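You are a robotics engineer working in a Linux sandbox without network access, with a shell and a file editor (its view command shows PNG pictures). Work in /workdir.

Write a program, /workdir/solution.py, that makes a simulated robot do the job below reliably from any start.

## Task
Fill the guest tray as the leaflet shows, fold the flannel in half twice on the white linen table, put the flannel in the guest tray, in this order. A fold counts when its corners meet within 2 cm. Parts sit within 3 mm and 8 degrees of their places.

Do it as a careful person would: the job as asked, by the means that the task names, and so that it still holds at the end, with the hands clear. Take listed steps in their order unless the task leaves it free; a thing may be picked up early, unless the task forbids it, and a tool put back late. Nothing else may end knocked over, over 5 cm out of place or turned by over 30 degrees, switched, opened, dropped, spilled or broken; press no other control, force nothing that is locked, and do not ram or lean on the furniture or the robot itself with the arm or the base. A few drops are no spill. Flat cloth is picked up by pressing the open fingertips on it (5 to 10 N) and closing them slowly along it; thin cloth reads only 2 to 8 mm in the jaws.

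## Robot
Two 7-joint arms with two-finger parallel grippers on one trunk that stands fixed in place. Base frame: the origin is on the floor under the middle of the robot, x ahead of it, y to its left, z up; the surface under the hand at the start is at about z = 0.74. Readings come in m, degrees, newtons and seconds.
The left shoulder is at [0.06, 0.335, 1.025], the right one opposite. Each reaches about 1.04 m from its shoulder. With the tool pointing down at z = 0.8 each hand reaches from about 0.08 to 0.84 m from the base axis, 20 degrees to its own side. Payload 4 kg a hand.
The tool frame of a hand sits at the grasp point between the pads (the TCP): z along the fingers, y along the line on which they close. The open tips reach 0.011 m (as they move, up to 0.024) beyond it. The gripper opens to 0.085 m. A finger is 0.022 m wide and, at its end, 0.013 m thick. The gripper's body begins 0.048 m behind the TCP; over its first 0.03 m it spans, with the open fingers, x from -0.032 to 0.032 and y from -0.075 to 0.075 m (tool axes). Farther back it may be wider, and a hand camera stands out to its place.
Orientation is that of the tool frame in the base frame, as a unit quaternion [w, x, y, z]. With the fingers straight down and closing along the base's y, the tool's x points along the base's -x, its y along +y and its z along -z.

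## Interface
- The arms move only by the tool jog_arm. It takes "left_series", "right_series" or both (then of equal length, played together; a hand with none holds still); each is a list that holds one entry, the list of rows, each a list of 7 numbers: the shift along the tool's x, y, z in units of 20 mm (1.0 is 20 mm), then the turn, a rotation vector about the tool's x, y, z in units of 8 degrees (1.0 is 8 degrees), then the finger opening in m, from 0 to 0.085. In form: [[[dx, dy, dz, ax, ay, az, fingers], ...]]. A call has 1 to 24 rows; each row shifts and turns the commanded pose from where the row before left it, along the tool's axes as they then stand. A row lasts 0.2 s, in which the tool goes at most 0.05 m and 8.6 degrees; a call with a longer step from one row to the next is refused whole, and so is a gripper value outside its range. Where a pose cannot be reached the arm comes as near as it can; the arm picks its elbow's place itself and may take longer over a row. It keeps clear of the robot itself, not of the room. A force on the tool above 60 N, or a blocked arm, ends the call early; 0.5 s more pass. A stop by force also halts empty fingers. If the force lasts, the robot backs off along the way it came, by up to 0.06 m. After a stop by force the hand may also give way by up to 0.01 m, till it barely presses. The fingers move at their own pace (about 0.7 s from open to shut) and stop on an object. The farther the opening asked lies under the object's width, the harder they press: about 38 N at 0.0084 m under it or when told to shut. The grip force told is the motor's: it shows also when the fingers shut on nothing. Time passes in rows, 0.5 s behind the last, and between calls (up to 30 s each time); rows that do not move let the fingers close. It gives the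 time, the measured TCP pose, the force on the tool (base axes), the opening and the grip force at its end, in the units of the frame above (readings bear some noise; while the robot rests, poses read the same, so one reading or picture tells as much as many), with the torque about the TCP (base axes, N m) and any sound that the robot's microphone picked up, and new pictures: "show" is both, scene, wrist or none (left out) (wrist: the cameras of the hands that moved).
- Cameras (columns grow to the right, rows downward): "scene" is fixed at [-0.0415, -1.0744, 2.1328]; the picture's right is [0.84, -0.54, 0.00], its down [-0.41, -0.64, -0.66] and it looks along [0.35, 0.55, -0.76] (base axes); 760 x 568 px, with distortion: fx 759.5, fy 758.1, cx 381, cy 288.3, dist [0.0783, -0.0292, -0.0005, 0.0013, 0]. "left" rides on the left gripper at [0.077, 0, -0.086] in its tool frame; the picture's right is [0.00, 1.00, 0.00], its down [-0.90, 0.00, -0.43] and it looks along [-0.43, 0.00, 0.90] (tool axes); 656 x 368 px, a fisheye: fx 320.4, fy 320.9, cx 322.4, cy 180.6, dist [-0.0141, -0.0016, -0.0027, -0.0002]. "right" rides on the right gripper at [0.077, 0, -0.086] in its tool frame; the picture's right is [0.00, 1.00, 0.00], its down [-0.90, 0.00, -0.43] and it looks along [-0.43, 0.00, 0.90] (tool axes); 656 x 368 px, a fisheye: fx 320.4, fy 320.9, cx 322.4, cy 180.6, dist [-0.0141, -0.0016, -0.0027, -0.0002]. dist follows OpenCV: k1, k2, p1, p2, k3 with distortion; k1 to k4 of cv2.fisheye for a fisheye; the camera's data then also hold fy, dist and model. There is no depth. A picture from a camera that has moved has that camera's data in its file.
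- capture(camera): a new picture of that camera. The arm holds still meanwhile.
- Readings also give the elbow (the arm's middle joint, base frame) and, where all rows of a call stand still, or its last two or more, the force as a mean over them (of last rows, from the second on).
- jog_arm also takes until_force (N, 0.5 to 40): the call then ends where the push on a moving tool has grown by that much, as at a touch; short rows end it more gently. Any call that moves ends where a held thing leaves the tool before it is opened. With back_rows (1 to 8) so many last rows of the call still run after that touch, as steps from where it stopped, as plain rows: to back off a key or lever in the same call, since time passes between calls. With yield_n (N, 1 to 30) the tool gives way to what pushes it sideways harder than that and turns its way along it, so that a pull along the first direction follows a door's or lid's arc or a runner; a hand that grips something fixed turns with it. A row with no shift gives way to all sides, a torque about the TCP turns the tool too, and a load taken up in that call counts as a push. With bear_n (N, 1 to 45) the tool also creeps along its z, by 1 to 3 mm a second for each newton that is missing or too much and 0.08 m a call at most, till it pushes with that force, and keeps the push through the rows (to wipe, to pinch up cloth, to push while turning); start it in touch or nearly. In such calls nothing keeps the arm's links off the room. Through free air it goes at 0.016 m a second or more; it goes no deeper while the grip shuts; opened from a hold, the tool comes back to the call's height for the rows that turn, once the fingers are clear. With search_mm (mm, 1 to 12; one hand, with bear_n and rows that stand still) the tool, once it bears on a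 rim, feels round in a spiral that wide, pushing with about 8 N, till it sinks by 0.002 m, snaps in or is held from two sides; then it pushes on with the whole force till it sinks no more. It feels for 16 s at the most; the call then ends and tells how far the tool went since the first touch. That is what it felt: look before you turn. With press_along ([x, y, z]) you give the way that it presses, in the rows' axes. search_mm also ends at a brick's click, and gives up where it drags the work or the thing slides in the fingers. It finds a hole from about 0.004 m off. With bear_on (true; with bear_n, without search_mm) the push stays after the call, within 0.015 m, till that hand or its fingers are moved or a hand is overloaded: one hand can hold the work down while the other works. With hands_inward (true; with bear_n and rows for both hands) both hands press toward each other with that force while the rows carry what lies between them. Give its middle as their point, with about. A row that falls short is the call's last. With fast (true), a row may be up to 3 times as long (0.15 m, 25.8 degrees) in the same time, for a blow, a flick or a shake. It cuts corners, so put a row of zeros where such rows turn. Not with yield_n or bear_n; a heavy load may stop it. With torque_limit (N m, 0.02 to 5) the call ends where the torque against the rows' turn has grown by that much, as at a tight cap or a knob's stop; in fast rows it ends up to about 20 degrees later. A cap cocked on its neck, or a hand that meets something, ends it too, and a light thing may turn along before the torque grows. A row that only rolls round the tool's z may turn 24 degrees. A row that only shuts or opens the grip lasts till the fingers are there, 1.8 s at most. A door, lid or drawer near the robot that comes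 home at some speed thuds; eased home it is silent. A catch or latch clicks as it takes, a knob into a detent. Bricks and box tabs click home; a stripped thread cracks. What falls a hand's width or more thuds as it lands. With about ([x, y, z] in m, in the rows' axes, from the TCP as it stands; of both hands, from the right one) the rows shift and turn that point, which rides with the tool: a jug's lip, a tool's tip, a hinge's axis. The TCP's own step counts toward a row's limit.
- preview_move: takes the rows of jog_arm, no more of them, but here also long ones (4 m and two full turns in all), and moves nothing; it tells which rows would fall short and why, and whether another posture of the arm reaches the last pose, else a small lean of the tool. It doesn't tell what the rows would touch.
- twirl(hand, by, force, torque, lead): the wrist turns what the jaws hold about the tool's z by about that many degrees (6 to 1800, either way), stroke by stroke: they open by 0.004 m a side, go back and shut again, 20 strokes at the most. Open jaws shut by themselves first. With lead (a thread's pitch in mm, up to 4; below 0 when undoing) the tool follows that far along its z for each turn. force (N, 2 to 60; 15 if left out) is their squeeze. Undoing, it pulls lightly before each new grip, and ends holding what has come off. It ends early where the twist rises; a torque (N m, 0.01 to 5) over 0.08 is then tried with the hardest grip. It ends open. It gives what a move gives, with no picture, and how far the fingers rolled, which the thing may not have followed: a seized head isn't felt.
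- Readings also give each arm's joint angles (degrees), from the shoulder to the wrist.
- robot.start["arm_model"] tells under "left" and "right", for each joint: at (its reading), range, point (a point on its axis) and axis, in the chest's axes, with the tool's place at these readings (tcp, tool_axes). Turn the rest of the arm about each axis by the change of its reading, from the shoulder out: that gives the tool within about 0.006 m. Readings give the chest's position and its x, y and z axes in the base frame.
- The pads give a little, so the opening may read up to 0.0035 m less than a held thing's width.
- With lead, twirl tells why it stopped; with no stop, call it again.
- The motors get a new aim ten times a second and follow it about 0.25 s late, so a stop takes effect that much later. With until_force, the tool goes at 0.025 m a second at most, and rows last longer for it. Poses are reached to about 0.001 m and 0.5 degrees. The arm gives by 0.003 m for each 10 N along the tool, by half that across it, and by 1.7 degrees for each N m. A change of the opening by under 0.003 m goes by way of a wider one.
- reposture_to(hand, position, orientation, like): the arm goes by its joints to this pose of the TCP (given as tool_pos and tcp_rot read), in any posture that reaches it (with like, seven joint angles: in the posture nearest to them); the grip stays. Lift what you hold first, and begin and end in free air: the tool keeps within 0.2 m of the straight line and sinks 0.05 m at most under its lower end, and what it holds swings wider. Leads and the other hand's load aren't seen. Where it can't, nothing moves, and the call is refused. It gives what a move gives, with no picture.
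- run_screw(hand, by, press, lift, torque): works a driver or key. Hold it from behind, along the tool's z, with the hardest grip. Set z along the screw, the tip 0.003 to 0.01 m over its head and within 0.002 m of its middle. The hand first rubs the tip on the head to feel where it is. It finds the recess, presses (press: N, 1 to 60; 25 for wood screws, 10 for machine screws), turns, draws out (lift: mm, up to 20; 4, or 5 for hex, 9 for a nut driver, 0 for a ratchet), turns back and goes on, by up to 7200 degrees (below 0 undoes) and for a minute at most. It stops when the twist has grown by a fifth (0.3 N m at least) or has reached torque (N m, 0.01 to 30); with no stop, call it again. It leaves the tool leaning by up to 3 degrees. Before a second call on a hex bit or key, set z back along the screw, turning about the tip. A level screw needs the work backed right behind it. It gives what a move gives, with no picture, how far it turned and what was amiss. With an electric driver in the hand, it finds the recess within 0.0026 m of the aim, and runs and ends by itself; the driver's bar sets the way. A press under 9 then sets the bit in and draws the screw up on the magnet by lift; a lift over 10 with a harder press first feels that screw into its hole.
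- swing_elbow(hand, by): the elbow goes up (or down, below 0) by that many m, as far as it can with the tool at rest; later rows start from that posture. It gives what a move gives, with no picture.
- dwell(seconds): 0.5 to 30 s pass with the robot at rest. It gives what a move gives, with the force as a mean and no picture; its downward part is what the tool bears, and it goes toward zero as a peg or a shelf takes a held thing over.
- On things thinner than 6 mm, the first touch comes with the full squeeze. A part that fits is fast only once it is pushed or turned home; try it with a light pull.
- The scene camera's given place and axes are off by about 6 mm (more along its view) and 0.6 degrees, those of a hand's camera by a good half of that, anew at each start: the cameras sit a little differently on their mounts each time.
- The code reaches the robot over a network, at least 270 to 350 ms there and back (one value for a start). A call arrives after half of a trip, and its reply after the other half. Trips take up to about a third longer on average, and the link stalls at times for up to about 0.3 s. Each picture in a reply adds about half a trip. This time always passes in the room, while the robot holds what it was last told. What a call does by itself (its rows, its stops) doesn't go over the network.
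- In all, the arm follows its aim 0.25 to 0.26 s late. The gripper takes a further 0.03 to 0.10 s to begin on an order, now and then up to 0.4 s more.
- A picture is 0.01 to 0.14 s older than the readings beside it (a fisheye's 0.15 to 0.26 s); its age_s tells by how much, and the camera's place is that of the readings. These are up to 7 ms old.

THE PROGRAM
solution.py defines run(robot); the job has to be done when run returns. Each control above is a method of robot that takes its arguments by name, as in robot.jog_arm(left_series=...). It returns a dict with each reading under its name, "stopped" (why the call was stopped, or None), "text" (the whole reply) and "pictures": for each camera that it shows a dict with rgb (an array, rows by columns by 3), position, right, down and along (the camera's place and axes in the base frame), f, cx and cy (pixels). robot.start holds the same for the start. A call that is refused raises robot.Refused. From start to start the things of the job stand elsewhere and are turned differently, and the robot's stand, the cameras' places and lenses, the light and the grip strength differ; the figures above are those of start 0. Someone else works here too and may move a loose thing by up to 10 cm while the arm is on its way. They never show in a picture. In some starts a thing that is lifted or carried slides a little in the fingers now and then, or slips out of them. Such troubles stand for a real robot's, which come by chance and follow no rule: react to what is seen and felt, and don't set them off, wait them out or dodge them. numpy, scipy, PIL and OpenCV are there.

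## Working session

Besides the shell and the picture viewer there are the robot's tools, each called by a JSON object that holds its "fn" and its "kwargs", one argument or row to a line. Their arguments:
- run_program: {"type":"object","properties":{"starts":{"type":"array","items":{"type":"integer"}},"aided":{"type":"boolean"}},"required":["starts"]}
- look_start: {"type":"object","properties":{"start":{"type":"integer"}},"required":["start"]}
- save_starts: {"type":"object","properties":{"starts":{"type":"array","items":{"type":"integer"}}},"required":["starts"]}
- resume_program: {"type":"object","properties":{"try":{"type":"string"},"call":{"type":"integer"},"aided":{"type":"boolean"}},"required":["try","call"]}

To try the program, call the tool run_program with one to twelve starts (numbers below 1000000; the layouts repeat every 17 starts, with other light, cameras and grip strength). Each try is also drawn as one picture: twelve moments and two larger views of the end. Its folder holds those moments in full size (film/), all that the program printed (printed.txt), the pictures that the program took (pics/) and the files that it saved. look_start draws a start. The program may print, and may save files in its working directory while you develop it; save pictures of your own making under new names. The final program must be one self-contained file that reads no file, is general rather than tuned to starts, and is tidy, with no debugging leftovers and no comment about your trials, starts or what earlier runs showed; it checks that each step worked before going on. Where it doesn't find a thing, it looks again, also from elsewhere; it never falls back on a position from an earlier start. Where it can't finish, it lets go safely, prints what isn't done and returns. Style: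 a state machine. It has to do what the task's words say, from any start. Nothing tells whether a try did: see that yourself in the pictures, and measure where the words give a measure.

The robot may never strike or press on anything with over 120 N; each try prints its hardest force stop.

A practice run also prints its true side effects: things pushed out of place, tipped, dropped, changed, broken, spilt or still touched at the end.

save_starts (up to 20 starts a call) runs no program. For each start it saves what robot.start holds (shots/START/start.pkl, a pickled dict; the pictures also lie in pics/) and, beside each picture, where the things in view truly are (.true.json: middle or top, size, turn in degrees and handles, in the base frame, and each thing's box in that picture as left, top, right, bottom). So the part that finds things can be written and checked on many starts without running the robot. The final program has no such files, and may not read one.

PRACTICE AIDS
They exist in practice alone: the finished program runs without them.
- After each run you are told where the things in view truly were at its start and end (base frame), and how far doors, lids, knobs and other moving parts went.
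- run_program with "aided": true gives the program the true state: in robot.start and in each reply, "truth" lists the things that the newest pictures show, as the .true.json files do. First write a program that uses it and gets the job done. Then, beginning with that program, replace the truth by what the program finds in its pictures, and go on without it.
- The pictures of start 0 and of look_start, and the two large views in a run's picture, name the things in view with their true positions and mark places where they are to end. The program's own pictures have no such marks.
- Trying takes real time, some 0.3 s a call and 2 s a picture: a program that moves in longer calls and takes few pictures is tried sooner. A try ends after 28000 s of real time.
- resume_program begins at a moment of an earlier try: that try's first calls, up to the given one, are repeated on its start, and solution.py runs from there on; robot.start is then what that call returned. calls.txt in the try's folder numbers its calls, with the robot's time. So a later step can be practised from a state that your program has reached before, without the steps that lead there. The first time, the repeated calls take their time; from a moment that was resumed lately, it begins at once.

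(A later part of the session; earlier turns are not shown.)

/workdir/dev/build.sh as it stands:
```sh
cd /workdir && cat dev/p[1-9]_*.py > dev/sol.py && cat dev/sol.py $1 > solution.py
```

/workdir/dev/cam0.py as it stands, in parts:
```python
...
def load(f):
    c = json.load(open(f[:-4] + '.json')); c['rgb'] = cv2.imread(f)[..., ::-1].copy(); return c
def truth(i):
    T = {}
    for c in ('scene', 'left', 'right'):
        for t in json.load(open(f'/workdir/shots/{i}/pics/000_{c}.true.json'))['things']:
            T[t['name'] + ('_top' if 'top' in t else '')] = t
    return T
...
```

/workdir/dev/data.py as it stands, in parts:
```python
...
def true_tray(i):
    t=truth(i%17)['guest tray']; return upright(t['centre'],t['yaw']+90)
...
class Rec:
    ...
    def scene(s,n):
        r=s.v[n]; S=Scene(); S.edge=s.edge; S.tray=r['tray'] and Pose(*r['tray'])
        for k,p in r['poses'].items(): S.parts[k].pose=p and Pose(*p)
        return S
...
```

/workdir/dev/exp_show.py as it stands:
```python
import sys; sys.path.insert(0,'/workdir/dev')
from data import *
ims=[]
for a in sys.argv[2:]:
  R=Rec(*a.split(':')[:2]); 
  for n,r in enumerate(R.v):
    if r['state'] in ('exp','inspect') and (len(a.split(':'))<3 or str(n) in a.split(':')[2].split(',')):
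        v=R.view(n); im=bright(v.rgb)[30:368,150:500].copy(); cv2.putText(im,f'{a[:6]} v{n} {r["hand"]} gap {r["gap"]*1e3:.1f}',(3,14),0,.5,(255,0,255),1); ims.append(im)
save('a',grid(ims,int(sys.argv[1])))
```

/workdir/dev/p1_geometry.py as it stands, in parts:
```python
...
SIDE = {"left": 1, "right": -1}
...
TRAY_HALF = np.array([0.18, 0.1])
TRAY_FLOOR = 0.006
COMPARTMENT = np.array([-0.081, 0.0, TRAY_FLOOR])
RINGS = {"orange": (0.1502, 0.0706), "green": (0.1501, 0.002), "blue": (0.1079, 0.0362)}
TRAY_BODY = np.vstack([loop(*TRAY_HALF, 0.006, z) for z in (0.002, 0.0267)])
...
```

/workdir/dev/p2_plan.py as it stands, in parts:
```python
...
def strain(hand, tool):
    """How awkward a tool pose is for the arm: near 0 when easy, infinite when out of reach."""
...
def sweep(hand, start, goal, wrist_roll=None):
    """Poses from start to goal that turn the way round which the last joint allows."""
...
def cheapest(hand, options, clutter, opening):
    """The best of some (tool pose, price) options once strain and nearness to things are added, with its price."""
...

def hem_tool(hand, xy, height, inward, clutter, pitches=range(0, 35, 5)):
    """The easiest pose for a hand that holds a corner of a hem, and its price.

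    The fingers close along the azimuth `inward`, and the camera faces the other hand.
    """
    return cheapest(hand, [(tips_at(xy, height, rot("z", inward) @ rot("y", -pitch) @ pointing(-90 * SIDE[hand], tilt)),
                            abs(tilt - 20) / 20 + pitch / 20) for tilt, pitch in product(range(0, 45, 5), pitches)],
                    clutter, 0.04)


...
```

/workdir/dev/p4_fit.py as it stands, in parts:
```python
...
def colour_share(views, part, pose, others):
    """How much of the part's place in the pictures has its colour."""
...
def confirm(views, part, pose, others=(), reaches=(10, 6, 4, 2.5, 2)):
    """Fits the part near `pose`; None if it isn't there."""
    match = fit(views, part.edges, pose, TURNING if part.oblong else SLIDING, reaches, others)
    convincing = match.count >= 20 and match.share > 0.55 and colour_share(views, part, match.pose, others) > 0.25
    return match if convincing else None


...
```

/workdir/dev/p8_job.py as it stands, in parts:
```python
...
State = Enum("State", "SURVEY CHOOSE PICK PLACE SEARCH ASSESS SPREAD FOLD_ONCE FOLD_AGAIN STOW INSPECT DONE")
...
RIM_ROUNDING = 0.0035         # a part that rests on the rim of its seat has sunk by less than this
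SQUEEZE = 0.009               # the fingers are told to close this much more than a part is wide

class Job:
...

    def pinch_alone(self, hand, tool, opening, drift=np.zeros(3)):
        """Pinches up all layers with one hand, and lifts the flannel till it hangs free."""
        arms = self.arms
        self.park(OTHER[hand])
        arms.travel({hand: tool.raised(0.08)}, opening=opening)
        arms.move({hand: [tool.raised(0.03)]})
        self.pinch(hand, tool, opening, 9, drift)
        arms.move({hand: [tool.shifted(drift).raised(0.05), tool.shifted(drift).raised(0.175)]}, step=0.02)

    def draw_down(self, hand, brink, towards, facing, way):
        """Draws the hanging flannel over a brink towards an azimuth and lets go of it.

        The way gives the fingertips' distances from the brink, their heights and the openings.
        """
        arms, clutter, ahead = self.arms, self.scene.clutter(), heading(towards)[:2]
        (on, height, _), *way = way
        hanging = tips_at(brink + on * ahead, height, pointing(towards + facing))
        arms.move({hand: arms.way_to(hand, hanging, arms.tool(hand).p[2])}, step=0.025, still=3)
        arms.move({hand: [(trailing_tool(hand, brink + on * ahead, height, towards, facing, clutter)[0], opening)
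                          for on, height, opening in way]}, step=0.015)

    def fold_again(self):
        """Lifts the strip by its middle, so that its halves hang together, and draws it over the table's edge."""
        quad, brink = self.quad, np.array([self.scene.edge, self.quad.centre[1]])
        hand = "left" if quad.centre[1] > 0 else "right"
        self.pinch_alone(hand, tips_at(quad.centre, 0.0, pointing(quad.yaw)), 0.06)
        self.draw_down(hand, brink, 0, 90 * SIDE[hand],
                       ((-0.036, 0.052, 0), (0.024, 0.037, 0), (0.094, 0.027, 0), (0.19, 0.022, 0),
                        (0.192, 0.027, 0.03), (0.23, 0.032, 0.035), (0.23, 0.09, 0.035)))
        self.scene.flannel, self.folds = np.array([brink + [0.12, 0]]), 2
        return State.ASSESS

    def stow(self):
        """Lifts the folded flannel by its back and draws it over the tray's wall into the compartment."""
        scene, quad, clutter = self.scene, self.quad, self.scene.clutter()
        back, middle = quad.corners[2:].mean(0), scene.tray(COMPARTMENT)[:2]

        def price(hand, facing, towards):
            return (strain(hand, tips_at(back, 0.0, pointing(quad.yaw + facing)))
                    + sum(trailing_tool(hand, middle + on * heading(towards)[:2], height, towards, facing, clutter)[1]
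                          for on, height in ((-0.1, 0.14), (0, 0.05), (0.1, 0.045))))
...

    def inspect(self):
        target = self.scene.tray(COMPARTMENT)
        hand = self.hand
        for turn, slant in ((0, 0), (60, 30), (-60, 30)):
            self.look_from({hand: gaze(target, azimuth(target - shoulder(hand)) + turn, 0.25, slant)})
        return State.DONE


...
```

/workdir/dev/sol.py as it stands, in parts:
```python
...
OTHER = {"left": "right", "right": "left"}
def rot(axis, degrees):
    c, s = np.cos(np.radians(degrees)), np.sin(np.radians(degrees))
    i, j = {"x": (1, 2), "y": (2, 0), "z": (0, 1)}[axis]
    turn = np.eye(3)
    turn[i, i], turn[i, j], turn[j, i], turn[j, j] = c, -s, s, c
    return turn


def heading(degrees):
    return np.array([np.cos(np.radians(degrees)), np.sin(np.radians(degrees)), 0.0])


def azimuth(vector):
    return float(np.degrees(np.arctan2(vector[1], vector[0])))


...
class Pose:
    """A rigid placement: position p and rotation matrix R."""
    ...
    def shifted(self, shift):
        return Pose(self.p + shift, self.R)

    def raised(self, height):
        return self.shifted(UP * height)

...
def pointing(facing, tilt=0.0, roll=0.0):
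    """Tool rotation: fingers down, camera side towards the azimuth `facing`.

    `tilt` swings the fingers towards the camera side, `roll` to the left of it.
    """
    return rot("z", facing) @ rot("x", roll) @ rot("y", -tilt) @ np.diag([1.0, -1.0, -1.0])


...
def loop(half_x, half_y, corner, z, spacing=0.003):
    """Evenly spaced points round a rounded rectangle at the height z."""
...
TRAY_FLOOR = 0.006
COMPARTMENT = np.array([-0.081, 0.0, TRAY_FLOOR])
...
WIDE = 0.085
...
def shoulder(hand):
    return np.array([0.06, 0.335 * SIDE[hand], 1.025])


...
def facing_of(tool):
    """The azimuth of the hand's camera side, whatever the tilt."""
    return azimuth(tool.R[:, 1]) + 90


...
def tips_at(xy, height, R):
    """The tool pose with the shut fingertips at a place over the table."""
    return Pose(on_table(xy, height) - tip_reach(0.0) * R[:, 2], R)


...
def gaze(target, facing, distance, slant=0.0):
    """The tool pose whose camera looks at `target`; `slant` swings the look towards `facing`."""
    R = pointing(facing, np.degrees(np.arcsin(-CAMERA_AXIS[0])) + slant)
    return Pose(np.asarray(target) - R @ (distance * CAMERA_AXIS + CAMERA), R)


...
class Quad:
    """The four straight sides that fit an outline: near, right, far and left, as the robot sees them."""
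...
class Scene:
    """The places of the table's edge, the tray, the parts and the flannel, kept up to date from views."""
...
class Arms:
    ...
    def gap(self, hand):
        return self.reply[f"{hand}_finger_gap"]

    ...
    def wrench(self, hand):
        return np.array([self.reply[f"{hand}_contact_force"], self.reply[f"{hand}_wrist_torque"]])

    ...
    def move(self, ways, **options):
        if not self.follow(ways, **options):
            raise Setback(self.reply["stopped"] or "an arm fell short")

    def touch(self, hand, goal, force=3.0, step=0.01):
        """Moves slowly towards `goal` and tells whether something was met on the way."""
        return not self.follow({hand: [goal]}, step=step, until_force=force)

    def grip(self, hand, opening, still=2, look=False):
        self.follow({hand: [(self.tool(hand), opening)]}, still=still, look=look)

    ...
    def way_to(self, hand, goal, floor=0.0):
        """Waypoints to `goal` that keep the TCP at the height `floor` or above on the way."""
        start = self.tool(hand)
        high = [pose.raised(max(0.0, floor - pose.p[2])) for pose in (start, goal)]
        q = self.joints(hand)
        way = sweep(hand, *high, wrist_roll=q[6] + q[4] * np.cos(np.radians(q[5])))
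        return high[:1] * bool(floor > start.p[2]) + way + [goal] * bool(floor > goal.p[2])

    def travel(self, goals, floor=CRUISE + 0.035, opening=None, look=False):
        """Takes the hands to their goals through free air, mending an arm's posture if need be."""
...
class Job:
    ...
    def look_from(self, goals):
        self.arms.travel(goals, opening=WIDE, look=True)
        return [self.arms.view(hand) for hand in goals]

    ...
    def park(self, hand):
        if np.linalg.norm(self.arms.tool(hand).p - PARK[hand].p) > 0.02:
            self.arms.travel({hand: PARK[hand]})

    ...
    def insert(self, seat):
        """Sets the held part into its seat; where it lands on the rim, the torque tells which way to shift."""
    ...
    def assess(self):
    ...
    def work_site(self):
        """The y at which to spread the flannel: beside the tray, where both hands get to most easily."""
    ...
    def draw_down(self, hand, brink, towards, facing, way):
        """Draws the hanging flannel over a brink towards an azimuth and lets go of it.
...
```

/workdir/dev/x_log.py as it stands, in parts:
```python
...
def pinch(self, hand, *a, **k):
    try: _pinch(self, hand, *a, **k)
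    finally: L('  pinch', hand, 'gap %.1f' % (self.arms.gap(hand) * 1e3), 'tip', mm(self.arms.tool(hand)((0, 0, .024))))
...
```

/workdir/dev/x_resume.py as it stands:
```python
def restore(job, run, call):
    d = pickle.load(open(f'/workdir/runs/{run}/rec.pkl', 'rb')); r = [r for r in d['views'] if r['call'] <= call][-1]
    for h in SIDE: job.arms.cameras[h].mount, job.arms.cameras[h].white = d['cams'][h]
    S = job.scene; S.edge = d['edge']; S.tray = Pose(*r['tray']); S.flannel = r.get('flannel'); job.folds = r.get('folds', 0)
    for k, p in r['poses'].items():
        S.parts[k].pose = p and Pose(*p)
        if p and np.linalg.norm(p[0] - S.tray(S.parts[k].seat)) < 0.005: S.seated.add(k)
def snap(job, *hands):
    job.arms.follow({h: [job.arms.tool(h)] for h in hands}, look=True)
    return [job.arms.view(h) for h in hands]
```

View /workdir/tmp/a.png

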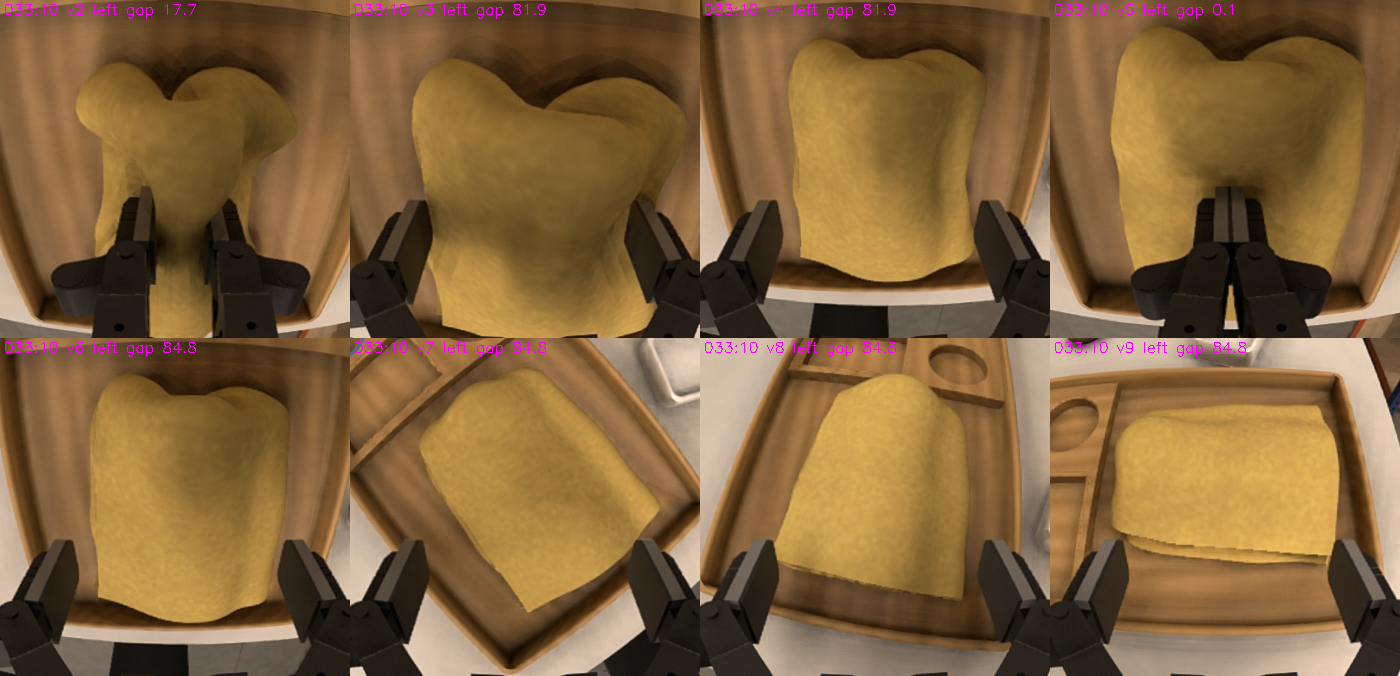

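```bash
cd /workdir && cat > dev/x_try.py <<'E'
def variant():
    n = int(open('/workdir/tmp/variant.txt').read()); open('/workdir/tmp/variant.txt', 'w').write(str(n + 1)); return n
def close_ups(job, hand):
    CUR['state'] = 'inspect'
    target = job.scene.tray(COMPARTMENT)
    for turn, slant in ((0, 0), (50, 25), (-50, 25)):
        try: job.look_from({hand: gaze(target, azimuth(target - shoulder(hand)) + turn, 0.22, slant)})
        except Setback as e: print(e)
def dev_run(job):
    restore(job, '031_start10', 50); arms = job.arms; scene = job.scene; job.folds = 2; V = variant(); print('variant', V)
    job.assess(); quad = job.quad; CUR['state'] = 'exp'
    middle = scene.tray(COMPARTMENT)[:2]; hand = 'left'
    if V in (0, 1):
        f, t = ((0, 0), (-90, -90))[V]
        tool = tips_at(quad.centre + (0.01, 0)[V] * heading(quad.yaw)[:2], 0.0, pointing(quad.yaw + f))
        job.park(OTHER[hand]); arms.travel({hand: tool.raised(0.08)}, opening=WIDE); arms.move({hand: [tool.raised(0.03)]})
        job.pinch(hand, tool, WIDE, 9); snap(job, hand)
        arms.move({hand: [tool.raised(0.05), tool.raised(0.13)]}, step=.02)
        side = heading(scene.tray.yaw + t + 90)[:2]
        goal = tips_at(middle + (0.01, 0)[V] * heading(scene.tray.yaw + t + f)[:2] - .014 * side, TRAY_FLOOR, pointing(scene.tray.yaw + t))
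        arms.move({hand: arms.way_to(hand, goal.raised(.1))}, step=.025)
        arms.move({hand: [goal.raised(.04)]}, step=.01)
        arms.touch(hand, goal, 2); tool = arms.tool(hand); snap(job, hand)
        arms.move({hand: [(tool, o) for o in np.arange(0.018, 0.0851, 0.01)]}, still=2)
        arms.move({hand: [goal.raised(.06)]}, step=.02); snap(job, hand)
        arms.grip(hand, 0.0)
        pat = tips_at(middle + .024 * side, TRAY_FLOOR, goal.R)
        arms.move({hand: [pat.raised(.05)]})
        arms.touch(hand, pat.raised(.008), 3); snap(job, hand);  print('pat', arms.tool(hand)((0, 0, .024)), arms.wrench(hand))
        tool = arms.tool(hand)
        arms.move({hand: [tool, tool.shifted(.034 * np.r_[side, 0])]}, step=.004, still=2, bear_n=4, press_along=(-tool.R[2]).tolist()); snap(job, hand); print('drag', arms.tool(hand)((0, 0, .024)), arms.wrench(hand))
        arms.move({hand: [arms.tool(hand).raised(.06)]}, step=.02); arms.grip(hand, WIDE)
    else:
        back = quad.corners[2:].mean(0); ahead = heading(quad.yaw); op, bite = .07, .045
        tool = tips_at(back - (bite - op / 2) * ahead[:2], 0.0, rot('z', quad.yaw) @ rot('y', 9) @ pointing(-90))
        job.park(OTHER[hand]); arms.travel({hand: tool.raised(0.08)}, opening=op); arms.move({hand: [tool.raised(0.03)]}); snap(job, hand)
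        job.pinch(hand, tool, op, 9, -op / 2 * ahead); snap(job, hand); print(arms.gap(hand))
        tool = arms.tool(hand)
        arms.move({hand: [tool.raised(0.05), tool.raised(0.15)]}, step=.02); snap(job, hand)
        towards = scene.tray.yaw + 90
        job.draw_down(hand, middle - 0.097 * heading(towards)[:2], towards, -90,
                       ((-0.01, 0.105, 0), (0.03, 0.09, 0), (0.065, 0.055, 0), (0.1, 0.04, 0), (0.125, 0.036, 0))); snap(job, hand)
        tool = arms.tool(hand); d = heading(towards)
        arms.move({hand: [(tool, .035), (tool.shifted(.01 * d), .05), (tool.shifted(.03 * d).raised(.015), .06), (tool.shifted(.03 * d).raised(.07), .06)]}, step=.01)
    close_ups(job, hand)
E
echo 0 > tmp/variant.txt; sh dev/build.sh "dev/x_log.py dev/x_resume.py dev/x_try.py"
```

```text
(no output)
```

{"fn": "resume_program", "kwargs": {
  "try": "031_start10",
  "call": 50,
  "aided": true
}}

```text
start 10: the program ran to its end; ended at 275 s after 29 calls; force stops 0; side effects: none; picture: runs/034_start10/film.png
truly, at the start (base frame, m): guest tray middle [0.61, -0.04, 0.754], turned -89.0 degrees; guest soap dish middle [0.522, -0.211, 0.753], turned 70.0 degrees; guest soap middle [0.509, -0.37, 0.751], turned -166.0 degrees; rinsing tumbler middle [0.867, -0.32, 0.783], turned -167.0 degrees; cotton pad jar middle [0.567, -0.453, 0.763], turned -130.0 degrees; jar lid middle [0.689, -0.235, 0.755], turned -103.0 degrees; small shampoo bottle middle [0.772, -0.32, 0.78], turned 60.0 degrees; small conditioner bottle middle [0.581, -0.354, 0.78], turned 81.0 degrees; small lotion bottle middle [0.764, -0.406, 0.78], turned -88.0 degrees; flannel middle [0.645, 0.327, 0.756]; white linen table top [0.735, 0.1, 0.74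], turned 90.0 degrees; guest tray top [0.529, -0.042, 0.746], turned -89.0 degrees
truly, at the end (base frame, m): guest tray middle [0.61, -0.04, 0.754], turned -89.0 degrees; guest soap dish middle [0.522, -0.211, 0.753], turned 70.0 degrees; guest soap middle [0.509, -0.37, 0.751], turned -166.0 degrees; rinsing tumbler middle [0.867, -0.32, 0.783], turned -167.0 degrees; cotton pad jar middle [0.567, -0.453, 0.763], turned -130.0 degrees; jar lid middle [0.689, -0.235, 0.755], turned -103.0 degrees; small shampoo bottle middle [0.772, -0.32, 0.78], turned 60.0 degrees; small conditioner bottle middle [0.581, -0.354, 0.78], turned 81.0 degrees; small lotion bottle middle [0.764, -0.406, 0.78], turned -88.0 degrees; flannel middle [0.53, -0.061, 0.766]; white linen table top [0.735, 0.1, 0.74], turned 90.0 degrees; guest tray top [0.529, -0.042, 0.746], turned -89.0 degrees; guest tray leaflet middle [0.942, 0.031, 0.873], turned -99.0 degrees
variant 0
quad 2 [0.518 0.253] [0.137 0.141 0.132 0.142] yaw -1.2 blunt 0.012 ragged 0.008
pat [ 0.52935746 -0.01784542  0.75800086] [[-1.1   0.2   2.3 ]
 [-0.04 -0.01 -0.01]]
drag [0.52830497 0.01650305 0.74580038] [[-1.    1.3   3.5 ]
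 [ 0.06  0.    0.05]]
```

```bash
cd /workdir && cat tmp/variant.txt; echo 1 > tmp/variant.txt
```

```text
1
```

{"fn": "resume_program", "kwargs": {
  "try": "031_start10",
  "call": 50,
  "aided": true
}}

```text
start 10: the program ran to its end; ended at 273 s after 29 calls; force stops 0; side effects: none; picture: runs/035_start10/film.png
truly, at the start (base frame, m): guest tray middle [0.61, -0.04, 0.754], turned -89.0 degrees; guest soap dish middle [0.522, -0.211, 0.753], turned 70.0 degrees; guest soap middle [0.509, -0.37, 0.751], turned -166.0 degrees; rinsing tumbler middle [0.867, -0.32, 0.783], turned -167.0 degrees; cotton pad jar middle [0.567, -0.453, 0.763], turned -130.0 degrees; jar lid middle [0.689, -0.235, 0.755], turned -103.0 degrees; small shampoo bottle middle [0.772, -0.32, 0.78], turned 60.0 degrees; small conditioner bottle middle [0.581, -0.354, 0.78], turned 81.0 degrees; small lotion bottle middle [0.764, -0.406, 0.78], turned -88.0 degrees; flannel middle [0.645, 0.327, 0.756]; white linen table top [0.735, 0.1, 0.74], turned 90.0 degrees; guest tray top [0.529, -0.042, 0.746], turned -89.0 degrees
truly, at the end (base frame, m): guest tray middle [0.61, -0.04, 0.754], turned -89.0 degrees; guest soap dish middle [0.522, -0.211, 0.753], turned 70.0 degrees; guest soap middle [0.509, -0.37, 0.751], turned -166.0 degrees; rinsing tumbler middle [0.867, -0.32, 0.783], turned -167.0 degrees; cotton pad jar middle [0.567, -0.453, 0.763], turned -130.0 degrees; jar lid middle [0.689, -0.235, 0.755], turned -103.0 degrees; small shampoo bottle middle [0.772, -0.32, 0.78], turned 60.0 degrees; small conditioner bottle middle [0.581, -0.354, 0.78], turned 81.0 degrees; small lotion bottle middle [0.764, -0.406, 0.78], turned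 -88.0 degrees; flannel middle [0.519, -0.043, 0.767]; white linen table top [0.735, 0.1, 0.74], turned 90.0 degrees; guest tray top [0.529, -0.042, 0.746], turned -89.0 degrees; guest tray leaflet middle [0.942, 0.031, 0.873], turned -99.0 degrees
variant 1
quad 2 [0.518 0.253] [0.137 0.141 0.132 0.142] yaw -1.2 blunt 0.012 ragged 0.008
pat [ 0.55386789 -0.04069942  0.7596001 ] [[ 1.   -0.7   1.2 ]
 [-0.01 -0.01  0.01]]
drag [ 0.58806789 -0.03949942  0.7466001 ] [[ 0.7   0.2   0.4 ]
 [ 0.01  0.04 -0.02]]
```

```bash
cd /workdir && echo 2 > tmp/variant.txt
```

```text
(no output)
```

{"fn": "resume_program", "kwargs": {
  "try": "031_start10",
  "call": 50,
  "aided": true
}}

```text
start 10: the program ran to its end; ended at 254 s after 20 calls; force stops 0; side effects: none; picture: runs/036_start10/film.png
truly, at the start (base frame, m): guest tray middle [0.61, -0.04, 0.754], turned -89.0 degrees; guest soap dish middle [0.522, -0.211, 0.753], turned 70.0 degrees; guest soap middle [0.509, -0.37, 0.751], turned -166.0 degrees; rinsing tumbler middle [0.867, -0.32, 0.783], turned -167.0 degrees; cotton pad jar middle [0.567, -0.453, 0.763], turned -130.0 degrees; jar lid middle [0.689, -0.235, 0.755], turned -103.0 degrees; small shampoo bottle middle [0.772, -0.32, 0.78], turned 60.0 degrees; small conditioner bottle middle [0.581, -0.354, 0.78], turned 81.0 degrees; small lotion bottle middle [0.764, -0.406, 0.78], turned -88.0 degrees; flannel middle [0.645, 0.327, 0.756]; white linen table top [0.735, 0.1, 0.74], turned 90.0 degrees; guest tray top [0.529, -0.042, 0.746], turned -89.0 degrees
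truly, at the end (base frame, m): guest tray middle [0.61, -0.04, 0.754], turned -89.0 degrees; guest soap dish middle [0.522, -0.211, 0.753], turned 70.0 degrees; guest soap middle [0.509, -0.37, 0.751], turned -166.0 degrees; rinsing tumbler middle [0.867, -0.32, 0.783], turned -167.0 degrees; cotton pad jar middle [0.567, -0.453, 0.763], turned -130.0 degrees; jar lid middle [0.689, -0.235, 0.755], turned -103.0 degrees; small shampoo bottle middle [0.772, -0.32, 0.78], turned 60.0 degrees; small conditioner bottle middle [0.581, -0.354, 0.78], turned 81.0 degrees; small lotion bottle middle [0.764, -0.406, 0.78], turned -88.0 degrees; flannel middle [0.533, -0.048, 0.758]; white linen table top [0.735, 0.1, 0.74], turned 90.0 degrees; guest tray top [0.529, -0.042, 0.746], turned -89.0 degrees; guest tray leaflet middle [0.942, 0.031, 0.873], turned -99.0 degrees
variant 2
quad 2 [0.518 0.253] [0.137 0.141 0.133 0.142] yaw -1.1 blunt 0.013 ragged 0.008
0.0101
```

```bash
cd /workdir; python3 dev/exp_show.py 5 034:10:4,5,6,7,9 035:10:2,4,6,7,9 036:10:3,4,5,6,8
```

```text
(no output)
```

View /workdir/tmp/a.png

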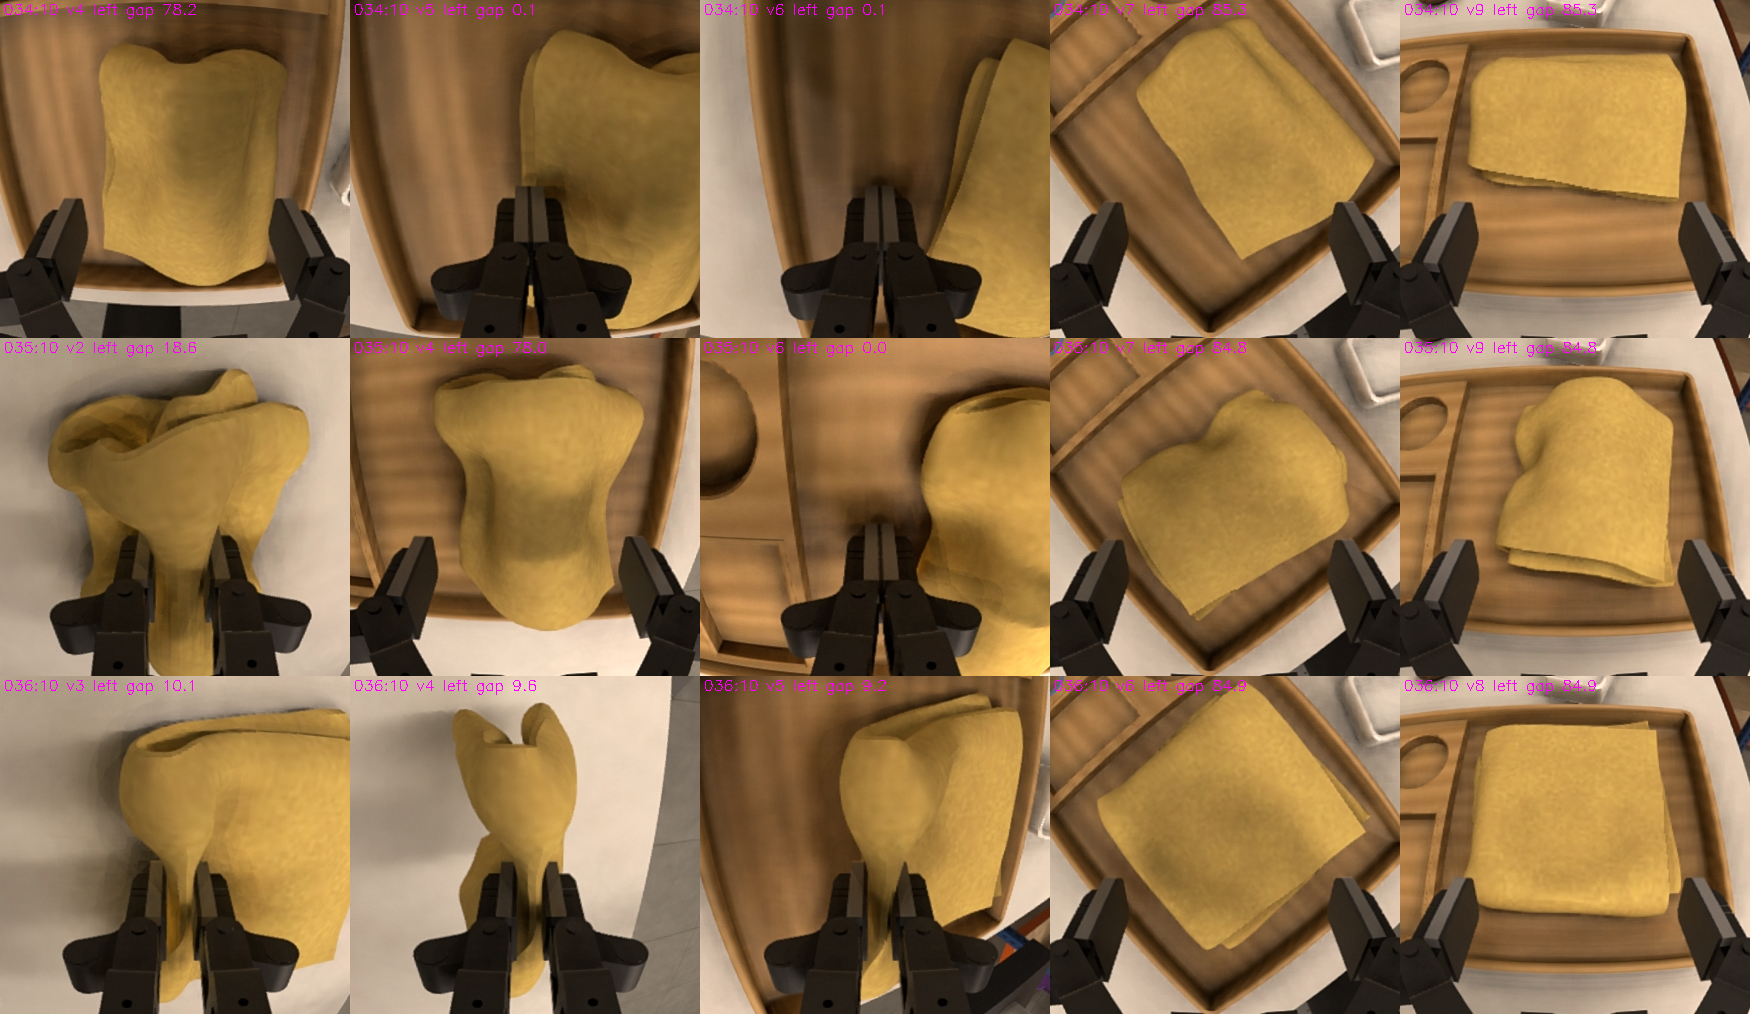

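```bash
cd /workdir
grep -H SETBACK runs/02[3-9]*/log.txt runs/03[01]*/log.txt | cut -c1-170; ls runs/025_start0 runs/; grep -h "left the tool" runs/*/texts.txt | sort | uniq -c | cut -c1-250
```

```text
runs/023_start0/log.txt:  77.3 SETBACK the tray is not where it was
runs/023_start0/log.txt: 102.4 SETBACK not found: orange bottle
runs/023_start0/log.txt: 134.3 SETBACK not found: orange bottle
runs/023_start0/log.txt: 160.9 SETBACK not found: orange bottle
runs/023_start0/log.txt: 192.0 SETBACK not found: orange bottle
runs/023_start14/log.txt:  74.3 SETBACK the tray is not where it was
runs/023_start14/log.txt: 100.7 SETBACK not found: orange bottle
runs/023_start14/log.txt: 128.9 SETBACK not found: orange bottle
runs/023_start14/log.txt: 174.1 SETBACK not found: orange bottle
runs/023_start14/log.txt: 200.7 SETBACK not found: orange bottle
runs/023_start4/log.txt: 209.3 SETBACK stopped in row 1 (right hand): the held thing left the tool; the commanded pose is now the measured one
runs/024_start0/log.txt: 101.1 SETBACK it does not go in
runs/024_start0/log.txt: 128.5 SETBACK not found: orange bottle
runs/024_start0/log.txt: 159.0 SETBACK not found: orange bottle
runs/024_start0/log.txt: 184.8 SETBACK not found: orange bottle
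runs/024_start0/log.txt: 215.0 SETBACK not found: orange bottle
runs/024_start1/log.txt: 103.4 SETBACK it does not go in
runs/024_start1/log.txt: 132.4 SETBACK not found: orange bottle
runs/024_start1/log.txt: 159.2 SETBACK not found: orange bottle
runs/024_start1/log.txt: 204.6 SETBACK not found: orange bottle
runs/024_start1/log.txt: 231.2 SETBACK not found: orange bottle
runs/024_start14/log.txt: 103.1 SETBACK it does not go in
runs/024_start14/log.txt: 131.1 SETBACK not found: orange bottle
runs/024_start14/log.txt: 157.5 SETBACK not found: orange bottle
runs/024_start14/log.txt: 189.1 SETBACK not found: orange bottle
runs/024_start14/log.txt: 220.2 SETBACK not found: orange bottle
runs/024_start15/log.txt: 136.1 SETBACK it does not go in
runs/024_start15/log.txt: 167.8 SETBACK not found: orange bottle
runs/024_start15/log.txt: 206.5 SETBACK not found: orange bottle
runs/024_start15/log.txt: 262.7 SETBACK not found: orange bottle
runs/024_start15/log.txt: 359.6 SETBACK not found: orange bottle
runs/024_start3/log.txt: 102.1 SETBACK it does not go in
runs/024_start3/log.txt: 129.9 SETBACK not found: orange bottle
runs/024_start3/log.txt: 161.0 SETBACK not found: orange bottle
runs/024_start3/log.txt: 188.4 SETBACK not found: orange bottle
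runs/024_start3/log.txt: 232.1 SETBACK not found: orange bottle
runs/024_start5/log.txt: 119.7 SETBACK it does not go in
runs/024_start5/log.txt: 146.7 SETBACK not found: blue bottle
runs/024_start5/log.txt: 171.0 SETBACK not found: blue bottle
runs/024_start5/log.txt: 200.5 SETBACK not found: blue bottle
runs/024_start5/log.txt: 224.7 SETBACK not found: blue bottle
runs/024_start7/log.txt: 106.7 SETBACK it does not go in
runs/024_start7/log.txt: 136.1 SETBACK not found: orange bottle
runs/024_start7/log.txt: 163.6 SETBACK not found: orange bottle
runs/024_start7/log.txt: 196.2 SETBACK not found: orange bottle
runs/024_start7/log.txt: 222.6 SETBACK not found: orange bottle
runs/024_start8/log.txt: 127.3 SETBACK it does not go in
runs/024_start8/log.txt: 159.0 SETBACK not found: orange bottle
runs/024_start8/log.txt: 186.8 SETBACK not found: orange bottle
runs/024_start8/log.txt: 220.5 SETBACK not found: orange bottle
runs/024_start8/log.txt: 253.8 SETBACK not found: orange bottle
runs/025_start1/log.txt: 129.3 SETBACK the green bottle is not where it was put
runs/025_start1/log.txt: 153.3 SETBACK not found: green bottle
runs/025_start1/log.txt: 178.6 SETBACK not found: green bottle
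runs/025_start1/log.txt: 209.3 SETBACK not found: green bottle
runs/025_start1/log.txt: 234.1 SETBACK not found: green bottle
runs/025_start3/log.txt: 174.1 SETBACK the fingers did not close on the jar
runs/025_start3/log.txt: 346.3 SETBACK something is in the way of the soap
runs/025_start3/log.txt: 374.5 SETBACK not found: soap
runs/025_start3/log.txt: 409.5 SETBACK not found: soap
runs/025_start3/log.txt: 438.7 SETBACK not found: soap
runs/025_start3/log.txt: 471.5 SETBACK not found: soap
runs/025_start5/log.txt: 297.5 SETBACK the fingers did not close on the dish
runs/025_start8/log.txt: 295.9 SETBACK the tumbler is not where it was put
runs/026_start10/log.txt: 171.3 SETBACK an arm fell short
runs/026_start14/log.txt:  85.7 SETBACK the fingers did not catch the flannel
runs/027_start10/log.txt: 131.4 SETBACK stopped in row 1 (right hand): the held thing left the tool; the commanded pose is now the measured one
runs/027_start14/log.txt:  83.2 SETBACK the fingers did not catch the flannel
runs/027_start4/log.txt: 137.5 SETBACK the fingers did not catch the flannel
runs/027_start5/log.txt: 177.8 SETBACK the fingers did not catch the flannel
runs/027_start8/log.txt: 162.4 SETBACK the fingers did not catch the flannel
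runs/031_start0/log.txt: 209.5 SETBACK an arm fell short
runs/031_start11/log.txt: 276.2 SETBACK an arm fell short
runs/031_start4/log.txt: 264.9 SETBACK an arm fell short
runs/031_start5/log.txt: 279.7 SETBACK an arm fell short
runs/:
002_start8
003_start0
004_start14
005_start14
006_start14
007_start14
008_start14
009_start14
010_start14
011_start14
012_start14
013_start8
014_start14
015_start14
016_start14
017_start14
018_start14
019_start14
020_start0
020_start13
020_start2
021_start0
021_start1
021_start10
021_start11
021_start2
021_start3
021_start4
021_start5
021_start6
021_start7
021_start8
021_start9
022_start12
022_start13
022_start14
022_start15
022_start16
023_start0
023_start14
023_start2
023_start4
024_start0
024_start1
024_start14
024_start15
024_start3
024_start5
024_start7
024_start8
025_start0
025_start1
025_start3
025_start5
025_start7
025_start8
026_start10
026_start14
026_start8
027_start10
027_start14
027_start4
027_start5
027_start8
028_start8
029_start8
030_start8
031_start0
031_start10
031_start11
031_start4
031_start5
031_start8
032_start10
033_start10
034_start10
035_start10
036_start10

runs/025_start0:
calls.txt
film
film.png
log.txt
pics
printed.txt
rec.pkl
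solution.py
texts.txt
      2 stopped in row 1 (right hand): the held thing left the tool; the commanded pose is now the measured one
      1 stopped in row 10 (right hand): the held thing left the tool; the commanded pose is now the measured one
```

```bash
cd /workdir && python3 - <<'E'
p='dev/p2_plan.py'; s=open(p).read()
a=s.index("def hem_tool")
s=s[:a]+'''def leaning(xy, height, towards, lean, facing, tilt):
    """A tool pose that closes along the azimuth `towards`, the fingertips trailing the hand by the angle `lean`.

    The camera faces to the left or right of that way (`facing` is 90 or -90).
    """
    return tips_at(xy, height, rot("z", towards) @ rot("y", lean) @ pointing(facing, tilt))


def hem_tool(hand, xy, height, inward, clutter, pitches=range(0, 35, 5)):
    """The easiest pose for a hand that holds a corner of a hem, facing the other hand, and its price."""
    return cheapest(hand, [(leaning(xy, height, inward, -pitch, -90 * SIDE[hand], tilt), abs(tilt - 20) / 20 + pitch / 20)
                           for tilt, pitch in product(range(0, 45, 5), pitches)], clutter, 0.04)


def trailing_way(hand, brink, towards, facing, tilt, way, clutter):
    """The easiest waypoints for drawing the flannel over a brink towards an azimuth, and their price.

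    The way gives the fingertips' distances from the brink, their heights and the openings.
    """
    def along(lean):
        tools = [leaning(brink + on * heading(towards)[:2], height, towards, lean, facing, tilt) for on, height, _ in way]
        price = max(cheapest(hand, [(tool, (30 - lean) / 30)], clutter, 0.04)[1] for tool in tools)
        return list(zip(tools, (opening for *_, opening in way))), price

    return min(map(along, range(0, 35, 5)), key=lambda option: option[1])
'''
open(p,'w').write(s)
p='dev/p8_job.py'; s=open(p).read()
a=s.index("    def pinch_alone"); b=s.index("    def inspect")
s=s[:a]+'''    def pinch_alone(self, hand, tool, opening, drift=np.zeros(3)):
        """Pinches up all layers with one hand, and lifts the flannel till it hangs free."""
        arms = self.arms
        self.park(OTHER[hand])
        arms.travel({hand: tool.raised(0.08)}, opening=opening)
        arms.move({hand: [tool.raised(0.035)]})
        self.pinch(hand, tool, opening, 9, drift)
        arms.move({hand: [tool.shifted(drift).raised(0.05), tool.shifted(drift).raised(HANGING)]}, step=0.02)

    def draw_down(self, hand, way):
        """Takes the hanging flannel to the start of a way, and draws it along that."""
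        arms = self.arms
        arms.move({hand: arms.way_to(hand, way[0][0], arms.tool(hand).p[2])}, step=0.025, still=3)
        arms.move({hand: way[1:]}, step=0.012)

    def fold_again(self):
        """Lifts the strip by its middle, so that its halves hang together, and draws it over the table's edge."""
        quad, brink = self.quad, np.array([self.scene.edge, self.quad.centre[1]])
        hand = "left" if quad.centre[1] > 0 else "right"
        way, _ = trailing_way(hand, brink, 0, 90 * SIDE[hand], 0, ONTO_TABLE, self.scene.clutter())
        self.pinch_alone(hand, tips_at(quad.centre, 0.0, pointing(quad.yaw)), 0.06)
        self.draw_down(hand, way)
        self.scene.flannel, self.folds = np.array([brink + [0.12, 0]]), 2
        return State.ASSESS

    def plan_stow(self):
        """The cheapest hand, pose at the flannel's back and way into the tray."""
        scene, quad, clutter = self.scene, self.quad, self.scene.clutter()
        spot = quad.corners[2:].mean(0) - 0.01 * heading(quad.yaw)[:2]
        options = []
        for hand, tilt in product(SIDE, (0, 10, 20, 30)):
            picks = [cheapest(hand, [(leaning(spot, 0.0, quad.yaw, 9, facing, tilt), tilt / 20)], clutter, 0.07)
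                     for facing in (90, -90)]
            ways = [trailing_way(hand, scene.tray(COMPARTMENT - [0, side * WALL, 0])[:2], scene.tray.yaw + 90 * side,
                                 facing, tilt, INTO_TRAY, clutter) for side, facing in product((1, -1), (90, -90))]
            for (pick, pick_price), (way, way_price) in product(picks, ways):
                passage = sweep(hand, pick.raised(HANGING), way[0][0].raised(HANGING - INTO_TRAY[0][1]))
                price = pick_price + way_price + max(strain(hand, tool) for tool in passage) + len(passage) / 10
                options.append((price, hand, pick, way))
        return min(options, key=lambda option: option[0])

    def stow(self):
        """Lifts the folded flannel by its back and draws it over the tray's wall into the compartment."""
        price, hand, pick, way = self.plan_stow()
        print("stow", hand, round(price, 2))
        self.pinch_alone(hand, pick, 0.07, -0.035 * heading(self.quad.yaw))
        self.draw_down(hand, way)
        self.hand = hand
        return State.INSPECT

'''+s[b:]
s=s.replace('''SQUEEZE = 0.009 ''','''HANGING = 0.21                # from this height of the fingertips the folded flannel hangs clear of everything
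# Ways for drawing the flannel over a brink: the fingertips' distance from it, their height and the opening.
ONTO_TABLE = ((-0.03, 0.052, 0), (0.024, 0.037, 0), (0.094, 0.027, 0), (0.19, 0.022, 0),
              (0.192, 0.027, 0.03), (0.23, 0.032, 0.035), (0.23, 0.09, 0.035))
INTO_TRAY = ((-0.025, 0.125, 0), (0.01, 0.11, 0), (0.04, 0.085, 0), (0.065, 0.055, 0), (0.1, 0.04, 0), (0.132, 0.036, 0),
             (0.132, 0.036, 0.035), (0.142, 0.036, 0.05), (0.16, 0.052, 0.06), (0.16, 0.11, 0.06))
SQUEEZE = 0.009 ''')
s=s.replace('''        for turn, slant in ((0, 0), (60, 30), (-60, 30)):
            self.look_from({hand: gaze(target, azimuth(target - shoulder(hand)) + turn, 0.25, slant)})
''','''        for turn, slant in ((0, 10), (50, 25), (-50, 25)):
            self.look_from({hand: gaze(target, azimuth(target - shoulder(hand)) + turn, 0.24, slant)})
''')
open(p,'w').write(s)
p='dev/p1_geometry.py'; s=open(p).read()
s=s.replace("TRAY_FLOOR = 0.006\n","TRAY_FLOOR = 0.006\nWALL = 0.097                  # the v of the long walls\n")
open(p,'w').write(s)
p='dev/p4_fit.py'; s=open(p).read()
s=s.replace('''    convincing = match.count >= 20 and match.share > 0.55 and colour_share(views, part, match.pose, others) > 0.25
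''','''    colour = colour_share(views, part, match.pose, others)
    convincing = match.count >= 20 and match.share > (0.3 if part.colour and colour > 0.65 else 0.55) and colour > 0.12
''')
open(p,'w').write(s)
E
sh dev/build.sh "dev/x_log.py"; cat tmp/t13.py | head -30
```

```text
import sys; sys.path.insert(0,'dev')
from data import *
def desc(hand,r):
    t,p=r; z=t.R[:,2]; return '%s %.1f(t%.0f,p%.0f)'%(hand[0],p,np.degrees(np.arcsin(abs(z[1]))),np.degrees(np.arctan2(z[0],-z[2])))
for i in range(17):
    V,cams,T=calibrated(i); e=truth(i)["white linen table_top"]["top"][0]-.35-.009
    j=Job.__new__(Job); S=j.scene=Scene(); S.edge=e; S.tray=T
    for p in S.parts.values(): p.pose=T*Pose(p.seat,rot('z',90))
    S.find_flannel([V['s1','l'],V['s2','l']]); c=nearest_hem(S.flannel); cl=S.clutter(); ac=unit(c['left']-c['right'])
    t0=time.time(); y=j.work_site()
    print(i,'tray y %.2f site %.2f'%(T.p[1],y),'pinch',*[desc(h,hem_tool(h,c[h]-SIDE[h]*.018*ac,0,azimuth(-leftward(ac)),cl,[0])) for h in SIDE],'| near',*[desc(h,hem_tool(h,(e+.035,y+s*.115),0,0,cl,[0])) for h,s in SIDE.items()],
      '| far',*[desc(h,hem_tool(h,(e+.335,y+s*.115),.016,0,cl)) for h,s in SIDE.items()],'| high',*[desc(h,hem_tool(h,(e+.03,c[h][1]),.36,0,cl)) for h,s in SIDE.items()],'%.1fs'%(time.time()-t0))
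```

```bash
cd /workdir && cat > tmp/t14.py <<'E'
import sys; sys.path.insert(0,'dev')
from data import *
for i in range(17):
    T=true_tray(i); e=truth(i)["white linen table_top"]["top"][0]-.35-.009
    T=pickle.load(open('/workdir/tmp/calib.pkl','rb'))[i]; T=Pose(T[0],T[1])
    j=Job.__new__(Job); S=j.scene=Scene(); S.edge=e; S.tray=T
    for p in S.parts.values(): p.pose=T*Pose(p.seat,rot('z',90))
    y=j.work_site(); out=[]
    t0=time.time()
    for yaw in (-12,12):
        sq=loop(.0665,.0665,.002,0,.0015)@rot('z',yaw).T+[e+.145,y,0]; j.quad=Quad(sq[:,:2])
        price,hand,pick,way=j.plan_stow(); w=way[0][0]
        out.append('%s %.1f pick f%.0f lean %.0f way f%.0f lean %.0f'%(hand,price,facing_of(pick),180-pick.lean,facing_of(w),180-w.lean))
    hand='left' if y>0 else 'right'
    way,p=trailing_way(hand,np.array([e,y]),0,90*SIDE[hand],0,ONTO_TABLE,S.clutter())
    print(i,'site %.2f'%y,'fold2 %.1f lean %.0f'%(p,180-way[0][0].lean),'pinch %.1f'%strain(hand,tips_at((e+.25,y),0,pointing(0))),*out,'%.1fs'%(time.time()-t0),sep=' | ')
E
python3 tmp/t14.py
```

```text
0 | site 0.28 | fold2 0.2 lean 30 | pinch 0.0 | left 1.0 pick f78 lean 9 way f18 lean 20 | left 1.0 pick f-78 lean 9 way f18 lean 20 | 28.6s
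1 | site -0.18 | fold2 0.5 lean 20 | pinch 0.0 | right 0.9 pick f78 lean 9 way f9 lean 20 | right 1.0 pick f102 lean 9 way f9 lean 20 | 26.5s
2 | site -0.30 | fold2 0.2 lean 30 | pinch 0.0 | right 1.6 pick f78 lean 9 way f-5 lean 20 | right 1.6 pick f-78 lean 9 way f-5 lean 20 | 22.4s
3 | site -0.32 | fold2 0.2 lean 30 | pinch 0.0 | right 1.1 pick f78 lean 9 way f-21 lean 20 | right 1.0 pick f-78 lean 9 way f-21 lean 20 | 22.8s
4 | site 0.19 | fold2 0.8 lean 10 | pinch 0.0 | right 2.2 pick f78 lean 22 way f12 lean 22 | left 3.7 pick f-78 lean 31 way f12 lean 30 | 21.1s
5 | site 0.24 | fold2 0.4 lean 20 | pinch 0.0 | right 2.2 pick f78 lean 22 way f-15 lean 22 | left 2.5 pick f-78 lean 22 way f-15 lean 20 | 28.3s
6 | site -0.34 | fold2 0.4 lean 20 | pinch 0.0 | right 2.6 pick f78 lean 9 way f-26 lean 30 | right 2.6 pick f-78 lean 9 way f-26 lean 30 | 29.5s
7 | site -0.19 | fold2 0.3 lean 25 | pinch 0.0 | right 0.9 pick f78 lean 9 way f1 lean 20 | right 1.0 pick f102 lean 9 way f1 lean 20 | 25.3s
8 | site 0.20 | fold2 0.3 lean 25 | pinch 0.0 | right 1.4 pick f78 lean 13 way f18 lean 18 | left 1.9 pick f-78 lean 9 way f18 lean 20 | 28.2s
9 | site -0.25 | fold2 0.2 lean 30 | pinch 0.0 | right 1.1 pick f78 lean 9 way f-19 lean 20 | right 1.1 pick f-78 lean 9 way f-19 lean 20 | 27.6s
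10 | site 0.25 | fold2 0.4 lean 20 | pinch 0.0 | left 1.0 pick f258 lean 9 way f1 lean 20 | left 1.0 pick f-78 lean 9 way f1 lean 20 | 27.6s
11 | site 0.19 | fold2 0.5 lean 20 | pinch 0.0 | right 1.9 pick f78 lean 13 way f-4 lean 18 | right 3.1 pick f102 lean 31 way f-4 lean 30 | 29.3s
12 | site 0.26 | fold2 0.2 lean 30 | pinch 0.0 | left 0.9 pick f258 lean 9 way f-12 lean 20 | left 0.9 pick f-78 lean 9 way f-12 lean 20 | 28.5s
13 | site -0.26 | fold2 0.2 lean 30 | pinch 0.0 | right 0.9 pick f78 lean 9 way f6 lean 20 | right 0.9 pick f-78 lean 9 way f6 lean 20 | 24.9s
14 | site 0.25 | fold2 0.2 lean 30 | pinch 0.0 | left 1.0 pick f78 lean 9 way f0 lean 15 | left 0.9 pick f-78 lean 9 way f0 lean 15 | 22.5s
15 | site -0.20 | fold2 0.8 lean 15 | pinch 0.0 | right 2.5 pick f258 lean 9 way f-3 lean 30 | right 2.3 pick f-78 lean 9 way f-3 lean 30 | 25.4s
16 | site -0.20 | fold2 0.3 lean 25 | pinch 0.0 | right 1.0 pick f78 lean 9 way f-11 lean 20 | right 1.0 pick f102 lean 9 way f-11 lean 20 | 25.6s
```

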